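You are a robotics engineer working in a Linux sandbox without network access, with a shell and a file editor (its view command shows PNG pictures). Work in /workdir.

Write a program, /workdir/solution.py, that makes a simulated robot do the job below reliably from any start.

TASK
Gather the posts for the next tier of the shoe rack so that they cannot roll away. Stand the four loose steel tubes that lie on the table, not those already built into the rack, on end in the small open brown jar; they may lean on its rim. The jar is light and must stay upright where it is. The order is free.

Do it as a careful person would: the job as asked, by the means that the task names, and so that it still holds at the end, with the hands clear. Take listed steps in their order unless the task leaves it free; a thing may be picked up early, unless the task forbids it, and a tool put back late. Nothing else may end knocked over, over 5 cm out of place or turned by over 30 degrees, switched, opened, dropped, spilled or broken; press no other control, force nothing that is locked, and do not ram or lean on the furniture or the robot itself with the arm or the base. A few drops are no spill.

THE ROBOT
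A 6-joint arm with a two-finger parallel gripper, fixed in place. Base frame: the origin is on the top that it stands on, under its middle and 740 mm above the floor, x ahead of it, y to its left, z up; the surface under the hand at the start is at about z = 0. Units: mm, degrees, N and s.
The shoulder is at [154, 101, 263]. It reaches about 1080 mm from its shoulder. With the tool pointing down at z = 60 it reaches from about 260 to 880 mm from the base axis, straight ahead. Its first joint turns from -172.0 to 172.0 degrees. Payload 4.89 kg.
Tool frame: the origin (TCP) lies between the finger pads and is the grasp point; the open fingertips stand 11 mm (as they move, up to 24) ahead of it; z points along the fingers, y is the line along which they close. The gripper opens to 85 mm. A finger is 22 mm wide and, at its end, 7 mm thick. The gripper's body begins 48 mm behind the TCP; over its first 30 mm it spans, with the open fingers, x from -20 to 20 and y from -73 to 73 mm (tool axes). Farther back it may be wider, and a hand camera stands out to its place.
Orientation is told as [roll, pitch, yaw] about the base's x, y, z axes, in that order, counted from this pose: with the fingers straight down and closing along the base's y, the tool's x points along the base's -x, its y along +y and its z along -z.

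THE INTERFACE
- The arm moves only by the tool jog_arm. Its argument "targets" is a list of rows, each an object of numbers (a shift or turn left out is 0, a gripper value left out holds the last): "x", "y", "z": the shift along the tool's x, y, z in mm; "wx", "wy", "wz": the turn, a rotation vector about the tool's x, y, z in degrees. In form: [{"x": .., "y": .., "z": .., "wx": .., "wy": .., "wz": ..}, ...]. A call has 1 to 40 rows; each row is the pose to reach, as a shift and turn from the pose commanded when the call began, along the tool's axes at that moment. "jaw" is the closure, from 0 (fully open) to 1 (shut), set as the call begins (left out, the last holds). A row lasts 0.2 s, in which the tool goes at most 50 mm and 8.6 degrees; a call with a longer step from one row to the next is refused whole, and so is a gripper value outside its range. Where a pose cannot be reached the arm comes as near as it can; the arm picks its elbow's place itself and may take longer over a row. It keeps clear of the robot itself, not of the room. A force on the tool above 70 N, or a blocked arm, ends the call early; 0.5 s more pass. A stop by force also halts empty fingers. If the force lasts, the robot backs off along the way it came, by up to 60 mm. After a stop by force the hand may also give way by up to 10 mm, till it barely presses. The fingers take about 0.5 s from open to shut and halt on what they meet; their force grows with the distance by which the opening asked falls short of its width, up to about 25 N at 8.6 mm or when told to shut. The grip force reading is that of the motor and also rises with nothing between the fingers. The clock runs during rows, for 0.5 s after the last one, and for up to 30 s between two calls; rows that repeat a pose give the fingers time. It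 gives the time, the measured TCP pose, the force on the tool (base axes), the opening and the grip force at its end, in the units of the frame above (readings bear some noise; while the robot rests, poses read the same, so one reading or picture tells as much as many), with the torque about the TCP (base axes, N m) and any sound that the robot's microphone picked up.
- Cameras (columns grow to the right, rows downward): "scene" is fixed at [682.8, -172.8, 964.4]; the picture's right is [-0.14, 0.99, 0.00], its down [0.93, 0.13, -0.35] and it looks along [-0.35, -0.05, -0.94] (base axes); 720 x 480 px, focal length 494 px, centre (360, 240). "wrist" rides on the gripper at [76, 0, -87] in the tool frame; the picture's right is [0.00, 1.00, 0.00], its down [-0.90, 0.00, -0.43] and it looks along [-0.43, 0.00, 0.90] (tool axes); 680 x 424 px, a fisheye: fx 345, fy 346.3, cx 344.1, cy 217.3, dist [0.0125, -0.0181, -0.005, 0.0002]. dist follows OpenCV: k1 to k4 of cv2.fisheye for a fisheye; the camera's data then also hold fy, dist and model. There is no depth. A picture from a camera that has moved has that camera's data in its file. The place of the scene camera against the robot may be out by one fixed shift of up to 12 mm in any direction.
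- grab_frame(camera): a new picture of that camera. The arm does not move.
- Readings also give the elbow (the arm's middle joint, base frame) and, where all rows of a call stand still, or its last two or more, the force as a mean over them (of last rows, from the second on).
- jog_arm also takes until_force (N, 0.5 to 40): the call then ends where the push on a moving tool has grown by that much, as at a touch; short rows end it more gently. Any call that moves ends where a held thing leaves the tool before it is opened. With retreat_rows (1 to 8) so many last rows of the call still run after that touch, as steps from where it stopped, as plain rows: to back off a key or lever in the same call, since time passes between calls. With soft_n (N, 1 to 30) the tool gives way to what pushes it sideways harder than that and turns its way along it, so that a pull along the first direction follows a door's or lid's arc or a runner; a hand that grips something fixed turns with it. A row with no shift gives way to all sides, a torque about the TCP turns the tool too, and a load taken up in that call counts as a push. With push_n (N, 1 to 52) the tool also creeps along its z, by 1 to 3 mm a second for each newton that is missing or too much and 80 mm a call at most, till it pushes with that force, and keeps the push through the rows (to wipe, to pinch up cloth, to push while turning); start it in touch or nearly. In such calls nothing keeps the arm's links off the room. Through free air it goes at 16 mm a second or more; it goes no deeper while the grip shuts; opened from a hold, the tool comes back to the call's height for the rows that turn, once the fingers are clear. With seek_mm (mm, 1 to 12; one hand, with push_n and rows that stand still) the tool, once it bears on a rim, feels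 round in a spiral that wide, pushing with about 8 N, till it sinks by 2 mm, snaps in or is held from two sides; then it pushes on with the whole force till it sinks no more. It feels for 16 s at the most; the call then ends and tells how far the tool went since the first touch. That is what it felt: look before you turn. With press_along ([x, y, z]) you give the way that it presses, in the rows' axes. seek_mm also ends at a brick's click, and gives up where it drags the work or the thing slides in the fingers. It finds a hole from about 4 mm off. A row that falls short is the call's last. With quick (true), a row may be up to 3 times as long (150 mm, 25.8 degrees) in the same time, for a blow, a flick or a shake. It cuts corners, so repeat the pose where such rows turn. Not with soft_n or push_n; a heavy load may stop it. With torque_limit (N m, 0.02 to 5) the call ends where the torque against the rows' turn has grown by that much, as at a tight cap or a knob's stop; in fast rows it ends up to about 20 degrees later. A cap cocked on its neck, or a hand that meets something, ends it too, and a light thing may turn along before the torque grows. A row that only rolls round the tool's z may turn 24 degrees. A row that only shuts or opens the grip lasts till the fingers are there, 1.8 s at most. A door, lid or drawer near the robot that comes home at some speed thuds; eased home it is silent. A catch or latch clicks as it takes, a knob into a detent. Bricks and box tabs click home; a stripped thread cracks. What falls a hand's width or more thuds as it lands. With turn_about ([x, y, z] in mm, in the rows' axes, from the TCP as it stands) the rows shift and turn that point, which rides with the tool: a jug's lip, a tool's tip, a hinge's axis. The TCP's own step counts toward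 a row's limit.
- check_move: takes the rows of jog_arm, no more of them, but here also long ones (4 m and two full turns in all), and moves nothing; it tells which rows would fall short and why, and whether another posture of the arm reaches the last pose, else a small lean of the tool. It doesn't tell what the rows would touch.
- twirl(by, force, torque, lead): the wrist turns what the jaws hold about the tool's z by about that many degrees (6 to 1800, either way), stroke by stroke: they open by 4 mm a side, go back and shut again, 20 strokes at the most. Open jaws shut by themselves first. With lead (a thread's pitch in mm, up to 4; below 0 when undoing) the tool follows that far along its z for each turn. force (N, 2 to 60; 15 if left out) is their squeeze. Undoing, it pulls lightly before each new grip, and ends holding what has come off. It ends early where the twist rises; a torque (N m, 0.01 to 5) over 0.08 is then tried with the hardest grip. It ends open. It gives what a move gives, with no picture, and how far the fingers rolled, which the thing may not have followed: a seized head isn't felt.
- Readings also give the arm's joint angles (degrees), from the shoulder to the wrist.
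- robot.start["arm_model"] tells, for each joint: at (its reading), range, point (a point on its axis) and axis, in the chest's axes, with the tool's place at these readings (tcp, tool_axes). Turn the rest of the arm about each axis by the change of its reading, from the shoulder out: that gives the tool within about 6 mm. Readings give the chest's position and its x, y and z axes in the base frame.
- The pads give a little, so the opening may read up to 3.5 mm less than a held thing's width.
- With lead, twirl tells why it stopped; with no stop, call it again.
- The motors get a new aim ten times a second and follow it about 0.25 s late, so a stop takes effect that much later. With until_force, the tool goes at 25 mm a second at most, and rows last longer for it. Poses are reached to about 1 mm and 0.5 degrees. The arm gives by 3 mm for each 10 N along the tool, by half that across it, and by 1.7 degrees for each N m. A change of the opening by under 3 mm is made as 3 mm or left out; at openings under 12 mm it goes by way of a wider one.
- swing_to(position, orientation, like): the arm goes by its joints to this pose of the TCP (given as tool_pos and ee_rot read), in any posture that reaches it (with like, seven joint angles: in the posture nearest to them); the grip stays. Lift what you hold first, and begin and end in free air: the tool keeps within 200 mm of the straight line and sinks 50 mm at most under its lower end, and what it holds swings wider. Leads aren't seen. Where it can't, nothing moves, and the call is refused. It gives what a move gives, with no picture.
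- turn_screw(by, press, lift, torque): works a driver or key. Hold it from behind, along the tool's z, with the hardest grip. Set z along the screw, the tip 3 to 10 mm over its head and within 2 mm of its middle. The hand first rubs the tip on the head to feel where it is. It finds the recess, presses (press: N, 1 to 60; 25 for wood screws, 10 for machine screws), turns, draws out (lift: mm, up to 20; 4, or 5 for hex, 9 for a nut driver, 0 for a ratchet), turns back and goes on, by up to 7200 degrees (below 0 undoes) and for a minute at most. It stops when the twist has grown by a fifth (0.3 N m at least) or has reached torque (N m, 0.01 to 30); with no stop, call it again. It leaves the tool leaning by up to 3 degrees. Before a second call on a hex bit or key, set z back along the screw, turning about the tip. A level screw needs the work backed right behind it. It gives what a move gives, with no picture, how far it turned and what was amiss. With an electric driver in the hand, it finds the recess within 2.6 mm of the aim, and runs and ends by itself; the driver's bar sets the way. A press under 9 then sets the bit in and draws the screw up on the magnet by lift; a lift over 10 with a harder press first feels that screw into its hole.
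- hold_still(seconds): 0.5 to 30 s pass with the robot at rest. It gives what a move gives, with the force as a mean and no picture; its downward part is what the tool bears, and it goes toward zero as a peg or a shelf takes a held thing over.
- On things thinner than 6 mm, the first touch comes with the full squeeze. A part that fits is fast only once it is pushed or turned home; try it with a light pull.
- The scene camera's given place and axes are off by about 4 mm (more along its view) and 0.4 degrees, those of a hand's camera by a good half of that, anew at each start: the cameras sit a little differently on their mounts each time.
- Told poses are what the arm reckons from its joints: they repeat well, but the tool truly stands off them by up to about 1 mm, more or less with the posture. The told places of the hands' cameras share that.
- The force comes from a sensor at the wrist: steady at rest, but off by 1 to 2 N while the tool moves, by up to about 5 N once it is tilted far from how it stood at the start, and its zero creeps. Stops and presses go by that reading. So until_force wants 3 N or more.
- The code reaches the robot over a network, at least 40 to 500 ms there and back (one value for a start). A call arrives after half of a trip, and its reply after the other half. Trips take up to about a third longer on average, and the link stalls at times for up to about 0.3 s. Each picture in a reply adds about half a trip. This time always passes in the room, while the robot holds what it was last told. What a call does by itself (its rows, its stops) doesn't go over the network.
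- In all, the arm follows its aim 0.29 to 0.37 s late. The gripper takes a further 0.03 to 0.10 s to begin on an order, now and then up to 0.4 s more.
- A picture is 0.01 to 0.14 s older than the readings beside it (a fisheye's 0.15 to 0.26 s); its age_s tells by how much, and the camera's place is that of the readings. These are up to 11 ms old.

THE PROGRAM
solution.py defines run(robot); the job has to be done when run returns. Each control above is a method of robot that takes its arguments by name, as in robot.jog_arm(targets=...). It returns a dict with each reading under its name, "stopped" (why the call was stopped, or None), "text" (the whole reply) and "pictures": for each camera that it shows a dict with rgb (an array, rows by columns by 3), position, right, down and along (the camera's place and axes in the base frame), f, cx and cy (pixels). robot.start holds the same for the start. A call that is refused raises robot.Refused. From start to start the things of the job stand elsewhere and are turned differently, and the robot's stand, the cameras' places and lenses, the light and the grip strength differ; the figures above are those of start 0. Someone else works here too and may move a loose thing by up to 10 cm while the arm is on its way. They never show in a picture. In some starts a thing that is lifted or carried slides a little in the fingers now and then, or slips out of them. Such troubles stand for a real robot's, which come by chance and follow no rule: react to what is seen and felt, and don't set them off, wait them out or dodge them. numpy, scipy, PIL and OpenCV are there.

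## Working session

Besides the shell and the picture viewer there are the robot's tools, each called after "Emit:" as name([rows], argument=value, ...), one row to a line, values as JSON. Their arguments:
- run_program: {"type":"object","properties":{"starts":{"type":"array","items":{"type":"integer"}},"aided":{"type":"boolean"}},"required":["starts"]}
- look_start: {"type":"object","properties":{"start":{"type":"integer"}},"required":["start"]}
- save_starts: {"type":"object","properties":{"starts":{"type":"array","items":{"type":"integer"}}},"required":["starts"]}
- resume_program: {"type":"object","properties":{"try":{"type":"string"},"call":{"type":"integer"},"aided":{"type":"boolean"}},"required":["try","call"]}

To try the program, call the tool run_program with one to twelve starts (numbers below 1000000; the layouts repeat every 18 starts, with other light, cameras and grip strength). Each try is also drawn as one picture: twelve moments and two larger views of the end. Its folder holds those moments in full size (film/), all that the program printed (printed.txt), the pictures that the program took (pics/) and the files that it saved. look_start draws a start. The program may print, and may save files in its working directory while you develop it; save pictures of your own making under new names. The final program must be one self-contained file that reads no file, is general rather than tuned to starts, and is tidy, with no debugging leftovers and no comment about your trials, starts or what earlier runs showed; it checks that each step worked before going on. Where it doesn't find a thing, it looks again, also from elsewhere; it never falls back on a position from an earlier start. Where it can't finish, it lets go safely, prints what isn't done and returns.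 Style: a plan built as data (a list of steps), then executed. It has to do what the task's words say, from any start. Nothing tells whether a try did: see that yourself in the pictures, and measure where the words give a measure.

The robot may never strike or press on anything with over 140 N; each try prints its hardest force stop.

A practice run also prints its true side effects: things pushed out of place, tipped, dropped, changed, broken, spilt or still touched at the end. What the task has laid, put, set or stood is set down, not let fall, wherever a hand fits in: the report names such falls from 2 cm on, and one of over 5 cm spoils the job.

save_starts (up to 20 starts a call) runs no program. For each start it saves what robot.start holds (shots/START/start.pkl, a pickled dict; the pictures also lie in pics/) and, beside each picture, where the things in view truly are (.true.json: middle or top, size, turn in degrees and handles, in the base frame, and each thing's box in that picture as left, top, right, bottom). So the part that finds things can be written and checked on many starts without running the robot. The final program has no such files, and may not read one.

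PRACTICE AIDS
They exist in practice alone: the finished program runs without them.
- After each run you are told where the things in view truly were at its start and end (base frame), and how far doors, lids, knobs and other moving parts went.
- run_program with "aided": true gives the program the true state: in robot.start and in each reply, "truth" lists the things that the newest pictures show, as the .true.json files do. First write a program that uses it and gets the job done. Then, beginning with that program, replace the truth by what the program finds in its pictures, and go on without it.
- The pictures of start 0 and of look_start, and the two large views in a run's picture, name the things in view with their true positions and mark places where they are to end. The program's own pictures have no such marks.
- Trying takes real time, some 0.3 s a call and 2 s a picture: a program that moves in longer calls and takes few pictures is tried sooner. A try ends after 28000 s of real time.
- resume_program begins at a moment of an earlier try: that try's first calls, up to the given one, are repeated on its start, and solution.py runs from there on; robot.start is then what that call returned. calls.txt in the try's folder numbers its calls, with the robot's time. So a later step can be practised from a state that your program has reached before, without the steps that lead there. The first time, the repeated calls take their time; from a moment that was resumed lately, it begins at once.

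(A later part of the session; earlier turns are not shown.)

View /workdir/pics/m_wrist0.png

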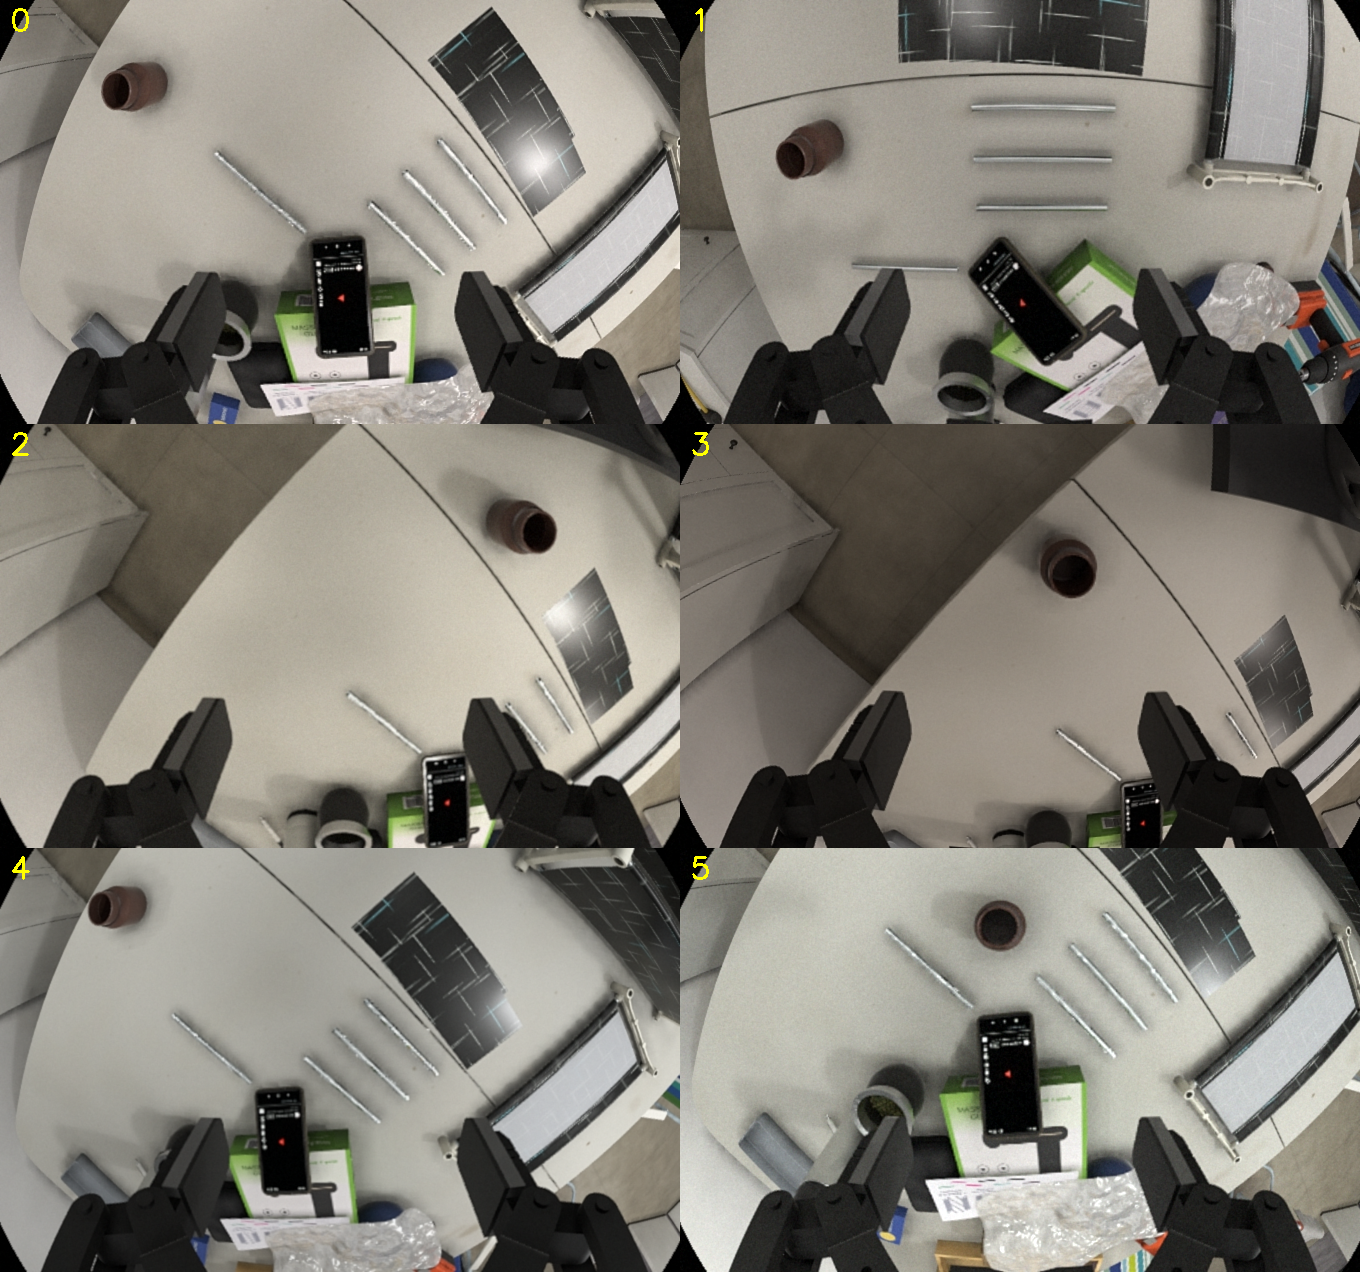

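View /workdir/pics/m_wrist1.png

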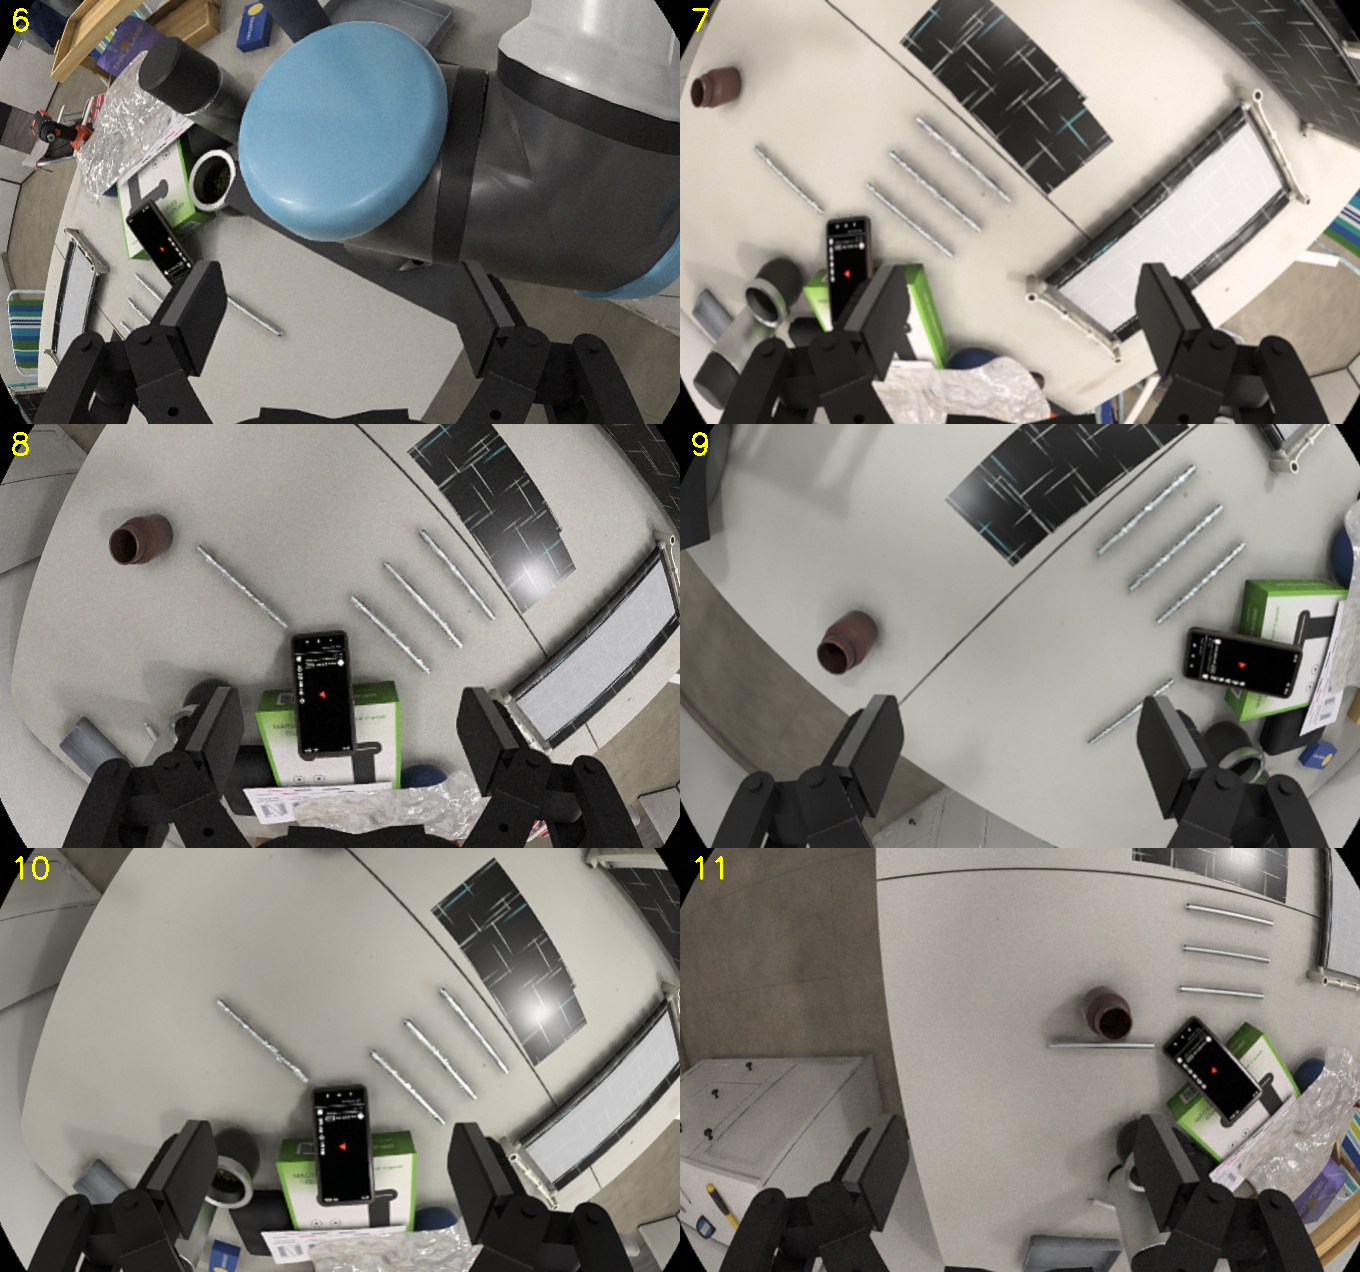

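```bash
cd /workdir; python3 -c "
import pickle, json, numpy as np, cv2
ims=[]
for s in range(18):
    d=pickle.load(open(f'shots/{s}/start.pkl','rb'))
    for c in ['scene','wrist']:
        for t in json.load(open(f'shots/{s}/pics/000_{c}.true.json'))['things']:
            if 'jar' in t['name']:
                b=t['box']; cx=(b[0]+b[2])//2; cy=(b[1]+b[3])//2
                im=cv2.copyMakeBorder(d['pictures'][c]['rgb'][:,:,::-1],50,50,50,50,cv2.BORDER_CONSTANT)
                cr=cv2.resize(im[cy:cy+100,cx:cx+100],None,fx=2.2,fy=2.2,interpolation=cv2.INTER_CUBIC)
                cv2.putText(cr,f'{s}{c[0]}',(5,20),0,0.6,(0,255,255),1)
                ims.append(cr)
while len(ims)%6: ims.append(ims[0]*0)
cv2.imwrite('pics/jars.png',np.vstack([np.hstack(ims[i:i+6]) for i in range(0,len(ims),6)]))
"
```

```text
Traceback (most recent call last):
  File "<string>", line 9, in <module>
    b=t['box']; cx=(b[0]+b[2])//2; cy=(b[1]+b[3])//2
      ~^^^^^^^
KeyError: 'box'
```

View /workdir/pics/jars.png

```text
The path /workdir/pics/jars.png does not exist. Please provide a valid path.
```

```bash
cd /workdir; python3 -c "
import pickle, json, numpy as np, cv2
ims=[]
for s in range(18):
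    d=pickle.load(open(f'shots/{s}/start.pkl','rb'))
    for c in ['scene','wrist']:
        for t in json.load(open(f'shots/{s}/pics/000_{c}.true.json'))['things']:
            if 'jar' in t['name'] and 'box' in t:
                b=t['box']; cx=(b[0]+b[2])//2; cy=(b[1]+b[3])//2
                im=cv2.copyMakeBorder(d['pictures'][c]['rgb'][:,:,::-1],50,50,50,50,cv2.BORDER_CONSTANT)
                cr=cv2.resize(im[cy:cy+100,cx:cx+100],None,fx=2.2,fy=2.2,interpolation=cv2.INTER_CUBIC)
                cv2.putText(cr,f'{s}{c[0]}',(5,20),0,0.6,(0,255,255),1)
                if cr.shape==(220,220,3): ims.append(cr)
while len(ims)%6: ims.append(ims[0]*0)
cv2.imwrite('pics/jars.png',np.vstack([np.hstack(ims[i:i+6]) for i in range(0,len(ims),6)]))
d=pickle.load(open('shots/6/start.pkl','rb')); print(d['arm_model']); print(d['text'])
"
```

```text
Traceback (most recent call last):
  File "<string>", line 11, in <module>
    cr=cv2.resize(im[cy:cy+100,cx:cx+100],None,fx=2.2,fy=2.2,interpolation=cv2.INTER_CUBIC)
cv2.error: OpenCV(4.12.0) /io/opencv/modules/imgproc/src/resize.cpp:4208: error: (-215:Assertion failed) !ssize.empty() in function 'resize'
```

View /workdir/pics/jars.png

```text
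The path /workdir/pics/jars.png does not exist. Please provide a valid path.
```

```bash
cd /workdir; python3 -c "
import pickle, json, numpy as np, cv2
ims=[]
for s in range(18):
    d=pickle.load(open(f'shots/{s}/start.pkl','rb'))
    for c in ['scene','wrist']:
        for t in json.load(open(f'shots/{s}/pics/000_{c}.true.json'))['things']:
            if 'jar' in t['name'] and 'box' in t:
                b=t['box']; cx=(b[0]+b[2])//2; cy=(b[1]+b[3])//2
                if not(0<cx<700 and 0<cy<420): continue
                im=cv2.copyMakeBorder(d['pictures'][c]['rgb'][:,:,::-1].copy(),50,50,50,50,cv2.BORDER_CONSTANT)
                cr=cv2.resize(im[cy:cy+100,cx:cx+100],None,fx=2.2,fy=2.2,interpolation=cv2.INTER_CUBIC)
                cv2.putText(cr,f'{s}{c[0]}',(5,20),0,0.6,(0,255,255),1)
                if cr.shape==(220,220,3): ims.append(cr)
while len(ims)%6: ims.append(ims[0]*0)
cv2.imwrite('pics/jars.png',np.vstack([np.hstack(ims[i:i+6]) for i in range(0,len(ims),6)]))
d=pickle.load(open('shots/6/start.pkl','rb')); print(d['arm_model']); print(d['text'])
"
```

```text
{'at': [13.21, -41.26, 0.0, 129.52, 56.23, 112.97, -0.76], 'range': [[-170.0, 170.0], [-95.0, 112.0], [0.0, 0.0], [2.0, 164.0], [-66.0, 273.0], [-170.0, 170.0], [-175.0, 175.0]], 'point': [[60.0, 0.0, 0.0], [28.5, 134.4, 0.0], [28.5, 134.4, 0.0], [-214.5, -57.2, 319.5], [167.0, 32.3, 331.4], [138.0, 155.9, 331.4], [181.9, 126.1, 200.3]], 'axis': [[0.0, 0.0, 1.0], [-0.2285, 0.9736, 0.0], [0.0, 0.0, 0.0], [-0.2285, 0.9736, 0.0], [0.2285, -0.9736, 0.0], [-0.8253, -0.1937, 0.5304], [-0.3862, -0.4915, -0.7805]], 'slides': [False, False, False, False, False, False, False], 'tcp': [127.0, 56.3, 89.5], 'tool_axes': [[-0.8198, -0.205, 0.5347], [-0.4228, 0.8464, -0.3238], [-0.3862, -0.4915, -0.7805]]}
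time: 0.0
tool_pos: [127.0, 56.5, 352.4]
ee_rot: [-22.5, 32.3, 14.0]
contact_force: [0.0, 0.0, 0.0]
wrist_torque: [0.0, 0.0, 0.0]
opening: 85.2
gripper_force: 0.0
joint angles: [13.2, -41.3, 0.0, 129.5, 56.2, 113.0, -0.8]
elbow: [-213.9, -57.2, 583.0]
chest position: [0.1, -0.0, 263.0]
chest axes: [[1.0, 0.0, 0.0], [0.0, 1.0, 0.0], [0.0, 0.0, 1.0]]
```

View /workdir/pics/jars.png

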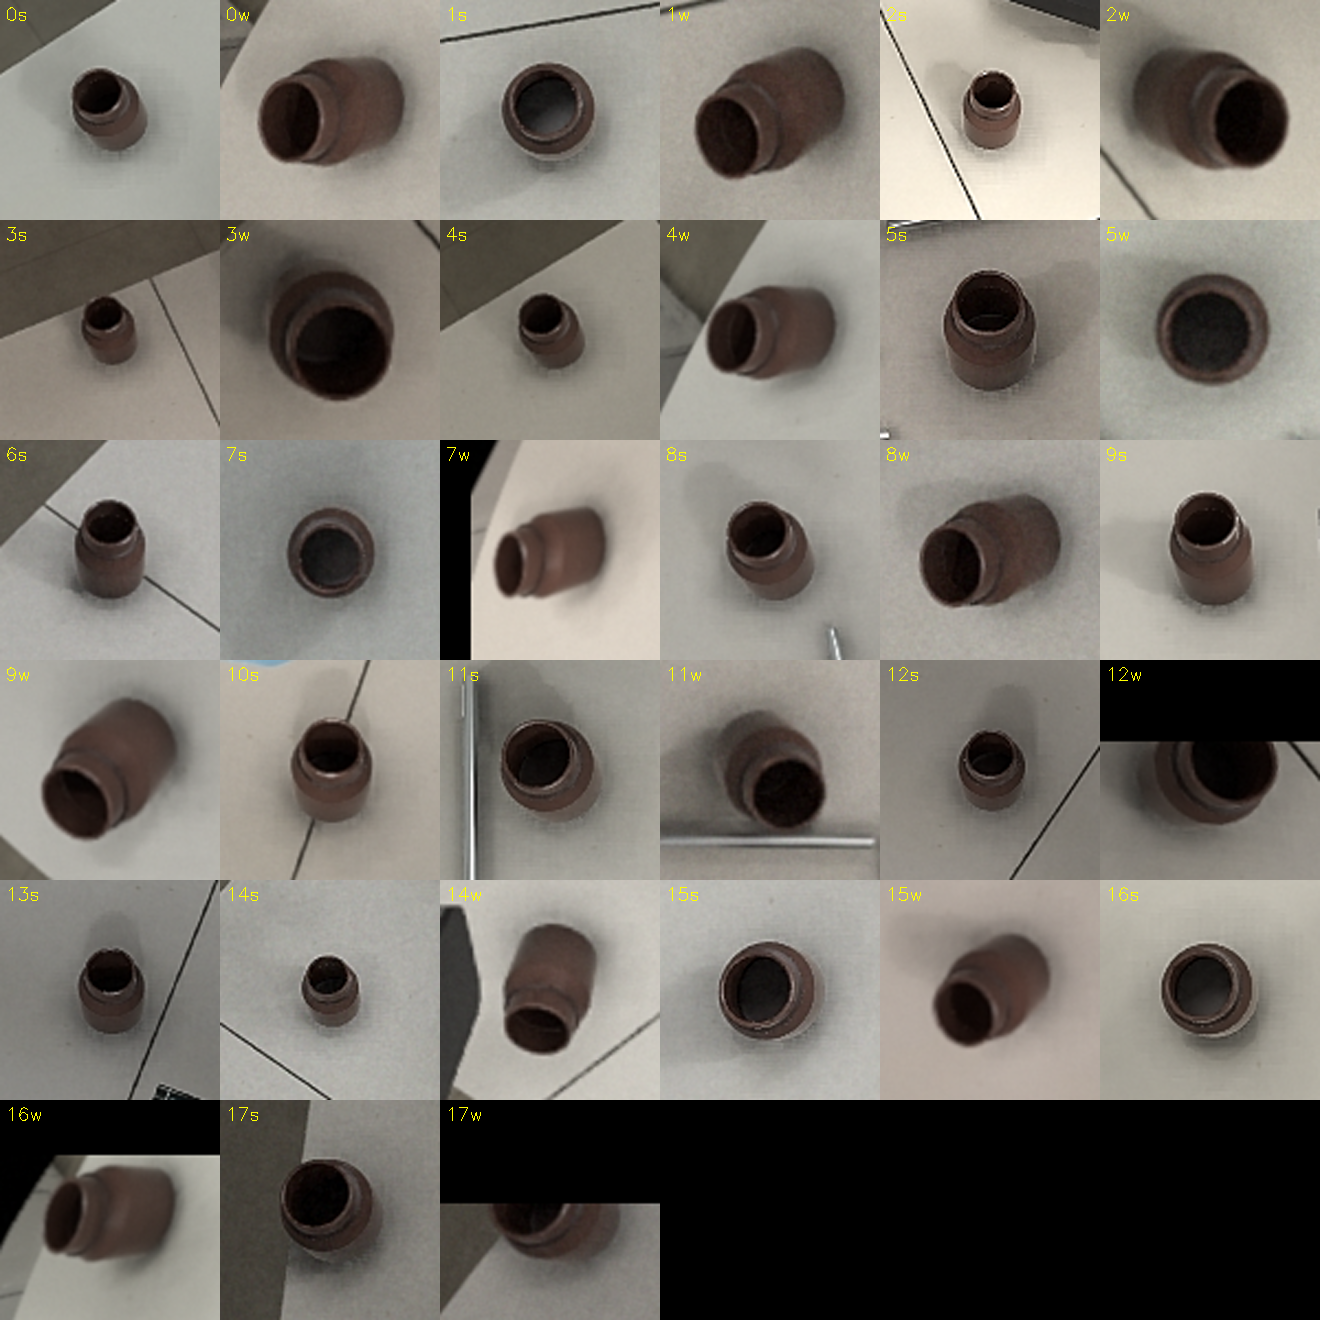

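```bash
mkdir -p /workdir/dev; cd /workdir/dev; cat > base.py <<'EOF'
import numpy as np, cv2, pickle
from scipy.spatial.transform import Rotation as Rot

DOWN = np.diag([-1., 1., -1.])
UP = np.array([0., 0., 1.])
def unit(v): return v / np.linalg.norm(v, axis=-1, keepdims=True)
def rot(axis, deg): return Rot.from_rotvec(np.asarray(axis, float) * np.radians(deg)).as_matrix()
X, Y, Z = np.eye(3)
AX=np.array([60.,0,263]); L1,L2,D4,D5,D6=425.,392.,134.,100.,242.
def fk(q):
    R1=rot(Z,q[0]); e=AX+R1@rot(Y,q[1])@Z*L1; w1=e+R1@rot(Y,q[1]+q[2])@Z*L2
    R4=R1@rot(Y,q[1]+q[2]-q[3]); w=w1+R1@Y*D4+R4@X*D5
    R=R4@rot(X,90-q[4])@DOWN@rot(Z,q[5])
    return w+R[:,2]*D6,R
def ik(p,R):
    w=p-R[:,2]*D6-AX; r=np.hypot(*w[:2])
    if r<D4+1: return None
    q1=np.degrees(np.arctan2(w[1],w[0])-np.arcsin(D4/r)); R1=rot(Z,q1)
    z=R1.T@R[:,2]; q5=np.degrees(np.arccos(z[1])); phi=np.degrees(np.arctan2(-z[0],-z[2]))
    M=(R1@rot(Y,phi)@rot(X,90-q5)@DOWN).T@R; q6=np.degrees(np.arctan2(M[1,0],M[0,0]))
    v=R1.T@w-rot(Y,phi)@X*D5; c=(v[0]**2+v[2]**2-L1**2-L2**2)/(2*L1*L2)
    if abs(c)>1: return None
    q3=np.arccos(c); q2=np.degrees(np.arctan2(v[0],v[2])-np.arctan2(L2*np.sin(q3),L1+L2*c)); q3=np.degrees(q3)
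    return np.array([q1,q2,q3,q2+q3-phi,q5,q6])

class Arm:
    def __init__(s, robot): s.robot=robot; s.take(robot.start)
    def take(s,r):
        s.last=r; s.p=np.array(r['tool_pos'],float); s.R=Rot.from_euler('xyz',r['ee_rot'],degrees=True).as_matrix()@DOWN
        s.q=np.delete(np.array(r['joint angles']),2); return r
    def rows(s,poses):
        out=[]
        for p,R in poses:
            d=s.R.T@(p-s.p); w=Rot.from_matrix(s.R.T@R).as_rotvec(degrees=True)
            out.append(dict(zip(('x','y','z','wx','wy','wz'),map(float,np.r_[d,w]))))
        return out
    def follow(s,poses,**k):
        for i in range(0,len(poses),20):
            r=s.take(s.robot.jog_arm(targets=s.rows(poses[i:i+20]),**k))
            if r['stopped']: print('STOP',r['stopped']); break
        return r
    def line(s,p,R=None,step=30,**k):
        R=s.R if R is None else R
        w=Rot.from_matrix(s.R.T@R).as_rotvec(); n=int(max(np.linalg.norm(p-s.p)/step,np.degrees(np.linalg.norm(w))/7))+1
        return s.follow([(s.p+(p-s.p)*t,s.R@Rot.from_rotvec(w*t).as_matrix()) for t in np.arange(1,n+1)/n],**k)
    def joint(s,p,R,**k):
        a=ik(s.p,s.R); b=ik(p,R)
        for n in range(1,200):
            P=[fk(a+(b-a)*t) for t in np.arange(n+1)/n]
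            if all(np.linalg.norm(u[0]-v[0])<42 and Rot.from_matrix(u[1].T@v[1]).magnitude()<np.radians(7.5) for u,v in zip(P,P[1:])): break
        return s.follow(P[1:],**k)
    def jaw(s,mm,n=4): return s.take(s.robot.jog_arm(targets=[{}]*n,jaw=float(1-mm/85)))
    def show(s,tag):
        r=s.last; print(tag,r['time'],r['tool_pos'],r['ee_rot'],'F',r['contact_force'],'T',r['wrist_torque'],'open',r['opening'],r['gripper_force'],r['stopped'])
def truth(robot,cam='scene'):
    r=robot.grab_frame(camera=cam); return r, [t for t in r.get('truth',[]) if 'loose' in t['name'] or 'jar' in t['name']]
def tubedir(t):
    y=np.radians(t['yaw']); return np.array([-np.sin(y),np.cos(y),0])
def frame(u,n,alpha):
    "u: along the tube to its foot, n: perpendicular approach direction"
    a=np.radians(alpha); z=n*np.cos(a)+u*np.sin(a); x=u*np.cos(a)-n*np.sin(a)
    return np.c_[x,np.cross(z,x),z]
EOF
cat > e1.py <<'EOF'
def run(robot):
    A=Arm(robot); print(robot.start['truth'])
    print(ik(A.p,A.R),A.q)
    T=robot.start['truth']; jar=[t for t in T if 'jar' in t['name']][0]; J=np.array(jar['centre'][:2]+[0.])
    # finger geometry
    for op,al in ((10,0),(30,0),(10,45),(30,45),(10,25)):
        u=unit(np.array([1.,1,0])); R=frame(u,-UP,al)
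        p=np.array([420.,-260,60]); A.line(np.r_[A.p[:2],max(A.p[2],100)]); A.joint(p+[0,0,60],R); A.jaw(op); A.line(np.r_[p[:2],35]); A.show('pre')
        r=A.line(np.r_[p[:2],10],step=1,until_force=3); A.show(f'touch {op} {al}'); 
        if al==0 and op==10: print(r.keys(), r['text'], r['pictures'].keys())
        A.take(robot.hold_still(seconds=0.5)); A.show('hold')
        if al==45: truth(robot)
    A.line(np.r_[A.p[:2],200])
    tubes=[t for t in T if 'loose' in t['name']]
    t=min(tubes,key=lambda t:t['centre'][1]); c=np.array(t['centre']); u=tubedir(t); print(t,u)
    if u[0]<0:u=-u
    al=45; R=frame(u,-UP,al)
    g=c-u*(79-15); corner=R@np.array([-11,0,23.7])
    p=g-corner; p[2]=1.5-corner[2]
    A.joint(p+[0,0,100],R); A.jaw(30); truth(robot,'wrist'); A.line(p+[0,0,20]); truth(robot,'wrist');A.line(p,step=5); A.jaw(0,6); A.show('grip'); truth(robot,'wrist')
    foot=A.R.T@(c+u*79-A.p); print('foot',foot)
    A.line(p+[0,0,100]); r=A.take(robot.hold_still(seconds=3)); A.show('lift'); print(r['text']); print(truth(robot,'wrist')[1])
    n=unit(np.r_[J[:2]-[60,0],0]); n=rot(Z,-60)@n
    R=frame(-UP,n,al); p=J+[0,0,120]-R@foot
    A.line(A.p+[0,0,120]); A.joint(p,R); A.show('over'); print(truth(robot)[1]); truth(robot,'wrist')
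    A.line(p-[0,0,100],step=10); A.show('in'); print(truth(robot)[1]); truth(robot,'wrist')
    A.line(p-[0,0,125],step=1,until_force=3); A.show('bottom'); print(A.p+A.R@foot); print(truth(robot)[1])
    A.jaw(22); print(truth(robot)[1]); truth(robot,'wrist')
    A.line(A.p-A.R[:,2]*60+[0,0,40],step=10); print(truth(robot)[1]); truth(robot,'wrist')
    A.take(robot.hold_still(seconds=10));print(truth(robot)[1])
    R=rot(Y,0)@DOWN@rot(Y,25)
    A.joint(J+[0,0,330]-R@np.array([76,0,-87]),R); A.jaw(85); truth(robot,'wrist')
EOF
cat base.py e1.py > ../solution.py
```

```text
(no output)
```

Emit:
run_program(starts=[0], aided=true)

```text
start 0: the program ran to its end; ended at 106 s after 64 calls; force stops 0; side effects: none; picture: runs/002_start0/film.png
truly, at the start (base frame, mm): loose steel tube middle [537.0, -15.0, 5.0], turned -45.0 degrees; brown jar middle [395.0, -442.0, 40.0], turned 168.0 degrees; loose steel tube middle [579.0, -57.0, 5.0], turned -45.0 degrees; loose steel tube middle [622.0, -99.0, 5.0], turned -45.0 degrees; loose steel tube middle [551.0, -297.0, 5.0], turned -45.0 degrees; phone middle [684.0, -193.0, 50.0], turned -84.0 degrees; flat side panel middle [421.0, 24.0, 0.0], its own corners [[305.0, -10.0, 0.0], [383.0, -91.0, 0.0], [538.0, 59.0, 0.0], [460.0, 139.0, 0.0]], 100% lying open; flask cup middle [794.0, -429.0, 232.0], turned -25.0 degrees; flat side panel middle [470.0, 62.0, 1.0], its own corners [[353.0, 32.0, 1.0], [427.0, -51.0, 1.0], [588.0, 91.0, 0.0], [514.0, 175.0, 0.0]], 100% lying open; mate cup middle [725.0, -360.0, 49.0], turned -45.0 degrees; carton lid middle [793.0, -180.0, 55.0], turned to -0.0 degrees (shut 0.0, open 170.0)
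truly, at the end (base frame, mm): loose steel tube middle [537.0, -15.0, 5.0], turned -45.0 degrees; brown jar middle [392.0, -445.0, 40.0], turned 168.0 degrees; loose steel tube middle [579.0, -57.0, 5.0], turned -45.0 degrees; loose steel tube middle [622.0, -99.0, 5.0], turned -45.0 degrees; loose steel tube middle [387.0, -458.0, 81.0], turned -20.0 degrees; mate cup middle [725.0, -360.0, 49.0], turned -45.0 degrees; flask cup middle [794.0, -429.0, 232.0], turned -25.0 degrees; vacuum flask middle [794.0, -429.0, 118.0], turned -25.0 degrees; phone middle [684.0, -193.0, 50.0], turned -84.0 degrees
truly, parts that move: carton lid turns from 0 (shut) to 170 (open) degrees: -0 at the start, -0 to -0 on the way, -0 at the end
0, 10.0, 158.0], 'yaw': -45.0, 'tilt': 90, 'foot_top_z': [0.0, 10.0]}, {'name': 'loose steel tube', 'centre': [622.0, -99.0, 5.0], 'size': [10.0, 10.0, 158.0], 'yaw': -45.0, 'tilt': 90, 'foot_top_z': [0.0, 10.0]}, {'name': 'loose steel tube', 'centre': [395.0, -446.0, 83.0], 'size': [10.0, 10.0, 158.0], 'yaw': -20.0, 'tilt': 177, 'foot_top_z': [4.0, 162.0]}]
[{'name': 'loose steel tube', 'centre': [537.0, -15.0, 5.0], 'size': [10.0, 10.0, 158.0], 'yaw': -45.0, 'tilt': 90, 'foot_top_z': [0.0, 10.0]}, {'name': 'brown jar', 'centre': [392.0, -445.0, 40.0], 'size': [60.0, 60.0, 80.0], 'yaw': 168.0, 'tilt': 0, 'foot_top_z': [0.0, 80.0]}, {'name': 'loose steel tube', 'centre': [579.0, -57.0, 5.0], 'size': [10.0, 10.0, 158.0], 'yaw': -45.0, 'tilt': 90, 'foot_top_z': [0.0, 10.0]}, {'name': 'loose steel tube', 'centre': [622.0, -99.0, 5.0], 'size': [10.0, 10.0, 158.0], 'yaw': -45.0, 'tilt': 90, 'foot_top_z': [0.0, 10.0]}, {'name': 'loose steel tube', 'centre': [387.0, -458.0, 81.0], 'size': [10.0, 10.0, 158.0], 'yaw': -20.0, 'tilt': 164, 'foot_top_z':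 [4.0, 159.0]}]
[{'name': 'loose steel tube', 'centre': [537.0, -15.0, 5.0], 'size': [10.0, 10.0, 158.0], 'yaw': -45.0, 'tilt': 90, 'foot_top_z': [0.0, 10.0]}, {'name': 'brown jar', 'centre': [392.0, -445.0, 40.0], 'size': [60.0, 60.0, 80.0], 'yaw': 168.0, 'tilt': 0, 'foot_top_z': [0.0, 80.0]}, {'name': 'loose steel tube', 'centre': [579.0, -57.0, 5.0], 'size': [10.0, 10.0, 158.0], 'yaw': -45.0, 'tilt': 90, 'foot_top_z': [0.0, 10.0]}, {'name': 'loose steel tube', 'centre': [622.0, -99.0, 5.0], 'size': [10.0, 10.0, 158.0], 'yaw': -45.0, 'tilt': 90, 'foot_top_z': [0.0, 10.0]}, {'name': 'loose steel tube', 'centre': [387.0, -458.0, 81.0], 'size': [10.0, 10.0, 158.0], 'yaw': -20.0, 'tilt': 164, 'foot_top_z': [4.0, 159.0]}]
[{'name': 'loose steel tube', 'centre': [537.0, -15.0, 5.0], 'size': [10.0, 10.0, 158.0], 'yaw': -45.0, 'tilt': 90, 'foot_top_z': [0.0, 10.0]}, {'name': 'brown jar', 'centre': [392.0, -445.0, 40.0], 'size': [60.0, 60.0, 80.0], 'yaw': 168.0, 'tilt': 0, 'foot_top_z': [0.0, 80.0]}, {'name': 'loose steel tube', 'centre': [579.0, -57.0, 5.0], 'size': [10.0, 10.0, 158.0], 'yaw': -45.0, 'tilt': 90, 'foot_top_z': [0.0, 10.0]}, {'name': 'loose steel tube', 'centre': [622.0, -99.0, 5.0], 'size': [10.0, 10.0, 158.0], 'yaw': -45.0, 'tilt': 90, 'foot_top_z': [0.0, 10.0]}, {'name': 'loose steel tube', 'centre': [387.0, -458.0, 81.0], 'size': [10.0, 10.0, 158.0], 'yaw': -20.0, 'tilt': 164, 'foot_top_z': [4.0, 159.0]}]
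```

```bash
cd /workdir/runs/002_start0; cut -c1-260 printed.txt | grep -v "^\[{"; ls pics film | head -60; head -5 calls.txt | cut -c1-200
```

```text
[-42.74045378  -6.51254295 113.03136735 106.5188244   90.
 -42.74045378] [-42.7  -6.5 113.  106.6  90.  -42.7]
pre 8.8 [420.5, -260.1, 35.2] [-0.1, -0.2, -135.0] F [-0.1, 0.1, -0.1] T [-0.02, -0.03, 0.04] open 10.4 0.0 None
STOP stopped in row 14: the force on the tool changed by as much as was asked; the commanded pose now lies on the row's line, as far along as the tool got
touch 10 0 12.2 [420.3, -260.1, 24.2] [-0.1, -0.1, -135.0] F [-0.1, -0.1, 0.5] T [-0.02, -0.03, 0.04] open 10.4 0.0 stopped in row 14: the force on the tool changed by as much as was asked; the commanded pose now lies on the row's line, as far along as the too
dict_keys(['stopped', 'text', 'time', 'tool_pos', 'ee_rot', 'contact_force', 'wrist_torque', 'opening', 'gripper_force', 'joint angles', 'elbow', "joints allow a turn about the tool's z of", 'chest position', 'chest axes', 'stopped in row 14', 'truth', 'pictur
tool_pos: [420.3, -260.1, 24.2]
ee_rot: [-0.1, -0.1, -135.0]
contact_force: [-0.1, -0.1, 0.5]
wrist_torque: [-0.02, -0.03, 0.04]
opening: 10.4
gripper_force: 0.0
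joint angles: [-53.3, 28.0, 0.0, 133.5, 161.5, 90.1, 81.7]
elbow: [185.0, -156.1, 637.9]
joints allow a turn about the tool's z of: [90.0, -250.0]
chest position: [0.1, 0.0, 263.0]
chest axes: [[1.0, 0.0, 0.0], [0.0, 1.0, 0.0], [0.0, 0.0, 1.0]]
stopped in row 14: the force on the tool changed by as much as was asked; the commanded pose now lies on the row's line, as far along as the tool got dict_keys([])
hold 13.3 [420.3, -260.1, 24.2] [-0.1, -0.2, -135.0] F [0.1, -0.3, 0.5] T [0.03, 0.0, 0.04] open 10.4 0.1 None
pre 18.5 [420.4, -259.3, 35.1] [-0.1, -0.2, -135.0] F [0.5, 0.1, 0.1] T [-0.03, 0.06, 0.03] open 30.3 0.0 None
STOP stopped in row 15: the force on the tool changed by as much as was asked; the commanded pose now lies on the row's line, as far along as the tool got
touch 30 0 22.1 [420.8, -259.9, 23.5] [-0.1, -0.1, -135.0] F [-0.3, 0.0, 0.5] T [0.01, -0.03, 0.03] open 30.3 0.1 stopped in row 15: the force on the tool changed by as much as was asked; the commanded pose now lies on the row's line, as far along as the tool 
hold 23.2 [420.8, -259.9, 23.5] [-0.1, -0.1, -135.0] F [-0.4, 0.0, 0.4] T [0.0, -0.04, 0.03] open 30.3 0.1 None
pre 29.7 [420.6, -259.6, 34.9] [-0.2, 45.2, -135.0] F [1.1, 1.5, 1.5] T [-0.2, 0.22, 0.0] open 10.4 0.1 None
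STOP stopped in row 12: the force on the tool changed by as much as was asked; the commanded pose now lies on the row's line, as far along as the tool got
touch 10 45 32.7 [420.6, -259.3, 24.9] [-0.1, 45.1, -135.0] F [1.2, 1.8, 1.9] T [-0.24, 0.23, -0.02] open 10.4 0.0 stopped in row 12: the force on the tool changed by as much as was asked; the commanded pose now lies on the row's line, as far along as the tool
hold 33.9 [420.6, -259.3, 24.9] [-0.1, 45.1, -135.0] F [0.8, 1.6, 1.6] T [-0.21, 0.19, -0.05] open 10.4 0.1 None
pre 39.4 [420.2, -260.3, 34.5] [-0.2, 45.2, -135.0] F [1.2, 1.6, 1.6] T [-0.21, 0.27, 0.0] open 30.3 0.0 None
STOP stopped in row 14: the force on the tool changed by as much as was asked; the commanded pose now lies on the row's line, as far along as the tool got
touch 30 45 42.8 [420.3, -260.5, 24.2] [-0.1, 45.1, -135.0] F [1.5, 1.6, 2.1] T [-0.23, 0.26, 0.02] open 30.3 0.5 stopped in row 14: the force on the tool changed by as much as was asked; the commanded pose now lies on the row's line, as far along as the tool 
hold 43.9 [420.3, -260.5, 24.2] [-0.1, 45.1, -135.0] F [1.3, 1.4, 1.7] T [-0.21, 0.22, 0.0] open 30.3 0.6 None
pre 49.8 [420.3, -259.1, 34.3] [-0.1, 25.2, -135.0] F [0.6, 0.8, 0.9] T [-0.1, 0.11, -0.02] open 10.4 0.0 None
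STOP stopped in row 11: the force on the tool changed by as much as was asked; the commanded pose now lies on the row's line, as far along as the tool got
touch 10 25 52.6 [420.3, -260.6, 26.7] [0.0, 25.1, -135.0] F [0.0, 0.5, 1.7] T [-0.11, 0.06, -0.02] open 10.4 0.1 stopped in row 11: the force on the tool changed by as much as was asked; the commanded pose now lies on the row's line, as far along as the tool 
hold 53.7 [420.3, -260.5, 26.7] [0.0, 25.1, -135.0] F [0.1, 0.7, 1.3] T [-0.11, 0.06, -0.02] open 10.4 0.0 None
{'name': 'loose steel tube', 'centre': [551.0, -297.0, 5.0], 'size': [10.0, 10.0, 158.0], 'yaw': -45.0, 'tilt': 90, 'foot_top_z': [0.0, 10.0]} [0.70710678 0.70710678 0.        ]
grip 64.7 [499.0, -350.1, 29.2] [0.1, 42.5, -135.1] F [3.6, 3.9, 11.8] T [-1.14, 1.32, -0.04] open 10.0 24.8 None
foot [ 96.68663638  -1.25732161 121.41843878]
lift 70.1 [496.2, -350.3, 122.3] [0.0, 45.2, -135.1] F [1.1, 2.0, 1.3] T [-0.25, 0.22, -0.06] open 10.0 24.8 None
time: 70.1
tool_pos: [496.2, -350.3, 122.3]
ee_rot: [0.0, 45.2, -135.1]
contact_force: [1.1, 2.0, 1.3]
mean force: [1.17, 1.76, 1.08]
wrist_torque: [-0.25, 0.22, -0.06]
opening: 10.0
gripper_force: 24.8
joint angles: [-70.0, 29.3, 0.0, 111.0, 117.4, 50.0, 56.7]
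elbow: [138.0, -193.0, 633.9]
chest position: [0.1, 0.0, 263.0]
chest axes: [[1.0, 0.0, 0.0], [0.0, 1.0, 0.0], [0.0, 0.0, 1.0]]
over 75.5 [402.8, -426.4, 274.9] [0.2, -44.9, -113.0] F [-1.4, -0.4, -1.1] T [-0.11, -0.03, 0.14] open 10.0 25.2 None
in 78.8 [402.9, -426.2, 173.6] [0.2, -44.9, -113.0] F [-1.0, -1.1, -0.9] T [-0.02, 0.0, 0.09] open 10.0 24.9 None
STOP stopped in row 19: the force on the tool changed by as much as was asked; the commanded pose now lies on the row's line, as far along as the tool got
bottom 83.6 [403.0, -426.7, 157.8] [0.2, -44.9, -113.0] F [-1.1, -0.5, 0.0] T [-0.09, -0.03, 0.12] open 10.0 24.3 stopped in row 19: the force on the tool changed by as much as was asked; the commanded pose now lies on the row's line, as far along as the tool 
[ 395.50383501 -442.22671725    3.54355006]
film:
00_0s.png
01_12s.png
02_23s.png
03_34s.png
04_39s.png
05_50s.png
06_66s.png
07_76s.png
08_84s.png
09_89s.png
10_100s.png
11_106s.png

pics:
000_scene.json
000_scene.png
000_wrist.json
000_wrist.png
025_scene.json
025_scene.png
033_scene.json
033_scene.png
045_wrist.json
045_wrist.png
047_wrist.json
047_wrist.png
051_wrist.json
051_wrist.png
055_wrist.json
055_wrist.png
059_scene.json
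059_scene.png
060_wrist.json
060_wrist.png
062_scene.json
062_scene.png
063_wrist.json
063_wrist.png
065_scene.json
065_scene.png
067_scene.json
067_scene.png
068_wrist.json
068_wrist.png
070_scene.json
070_scene.png
071_wrist.json
071_wrist.png
074_scene.json
074_scene.png
078_wrist.json
078_wrist.png
1 0.8 s jog_arm
2 5.4 s jog_arm
3 7.5 s jog_arm
4 8.8 s jog_arm
5 12.2 s jog_arm
```

View /workdir/runs/002_start0/film.png

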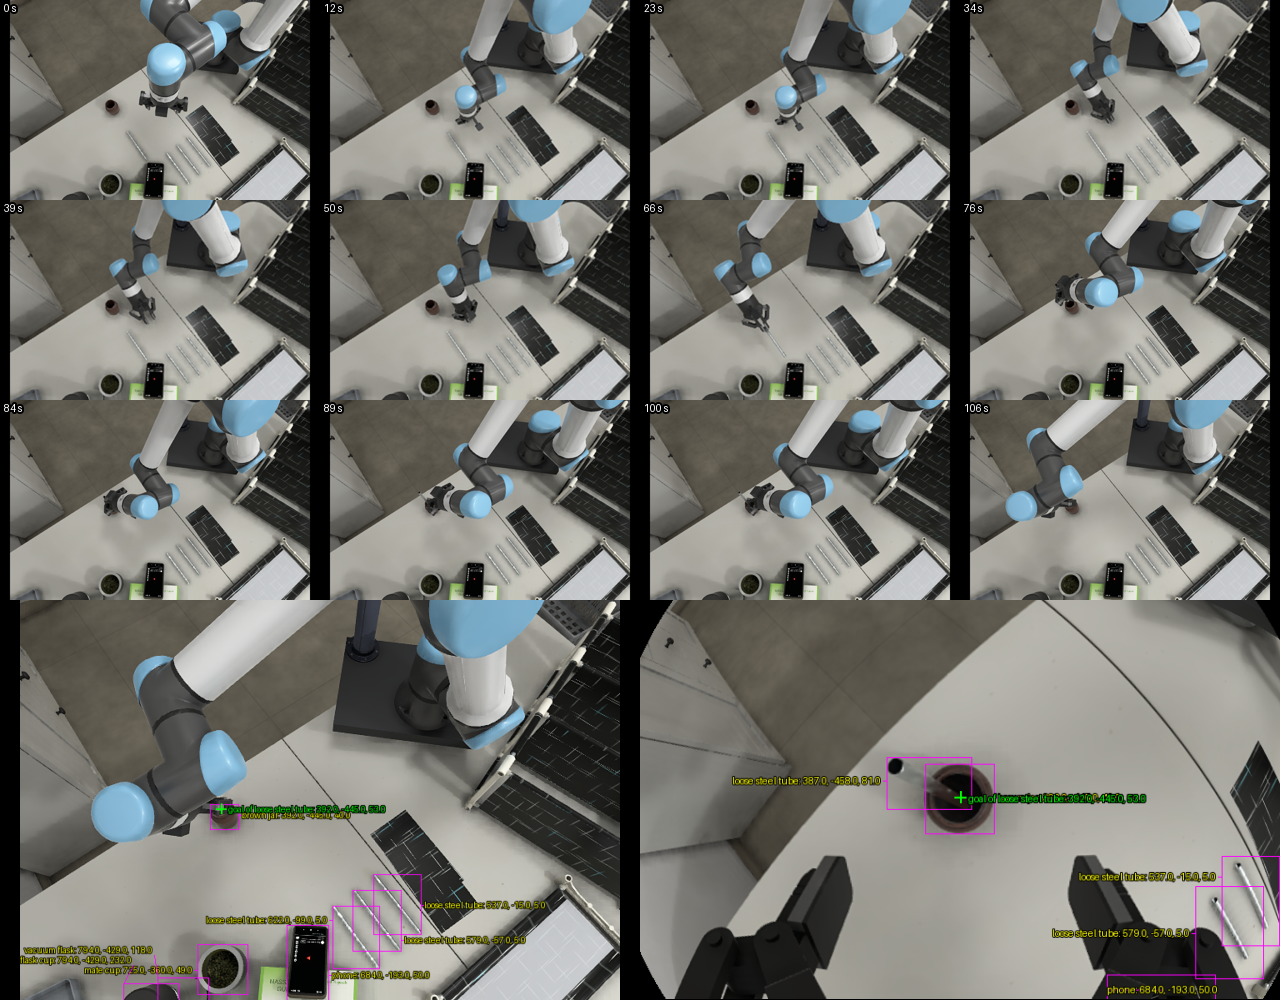

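```bash
cd /workdir/runs/002_start0; python3 -c "
import cv2,numpy as np
n=['045','047','051','055','060','063','068','078']
I=[cv2.imread(f'pics/{k}_wrist.png') for k in n]
cv2.imwrite('/workdir/pics/a.png',np.vstack([np.hstack(I[i:i+2]) for i in range(0,8,2)]))"; grep "^\[{" printed.txt | python3 -c "
import sys
for l in sys.stdin:
    print([(t['name'][:5],t['centre'],t.get('tilt'),t.get('yaw')) for t in eval(l) if t['centre'][1]<-250])"
```

```text
[('brown', [395.0, -442.0, 40.0], 0, 168.0), ('loose', [551.0, -297.0, 5.0], 90, -45.0), ('flask', [794.0, -429.0, 232.0], 0, -25.0), ('mate ', [725.0, -360.0, 49.0], 0, -45.0)]
[('brown', [392.0, -445.0, 40.0], 0, 168.0), ('loose', [549.0, -297.0, 102.0], 87, -45.0)]
[('brown', [392.0, -445.0, 40.0], 0, 168.0), ('loose', [394.0, -446.0, 200.0], 178, -20.0)]
[('brown', [392.0, -445.0, 40.0], 0, 168.0), ('loose', [394.0, -445.0, 99.0], 178, -20.0)]
[('brown', [392.0, -445.0, 40.0], 0, 168.0), ('loose', [395.0, -446.0, 83.0], 177, -20.0)]
[('brown', [392.0, -445.0, 40.0], 0, 168.0), ('loose', [387.0, -458.0, 81.0], 164, -20.0)]
[('brown', [392.0, -445.0, 40.0], 0, 168.0), ('loose', [387.0, -458.0, 81.0], 164, -20.0)]
[('brown', [392.0, -445.0, 40.0], 0, 168.0), ('loose', [387.0, -458.0, 81.0], 164, -20.0)]
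```

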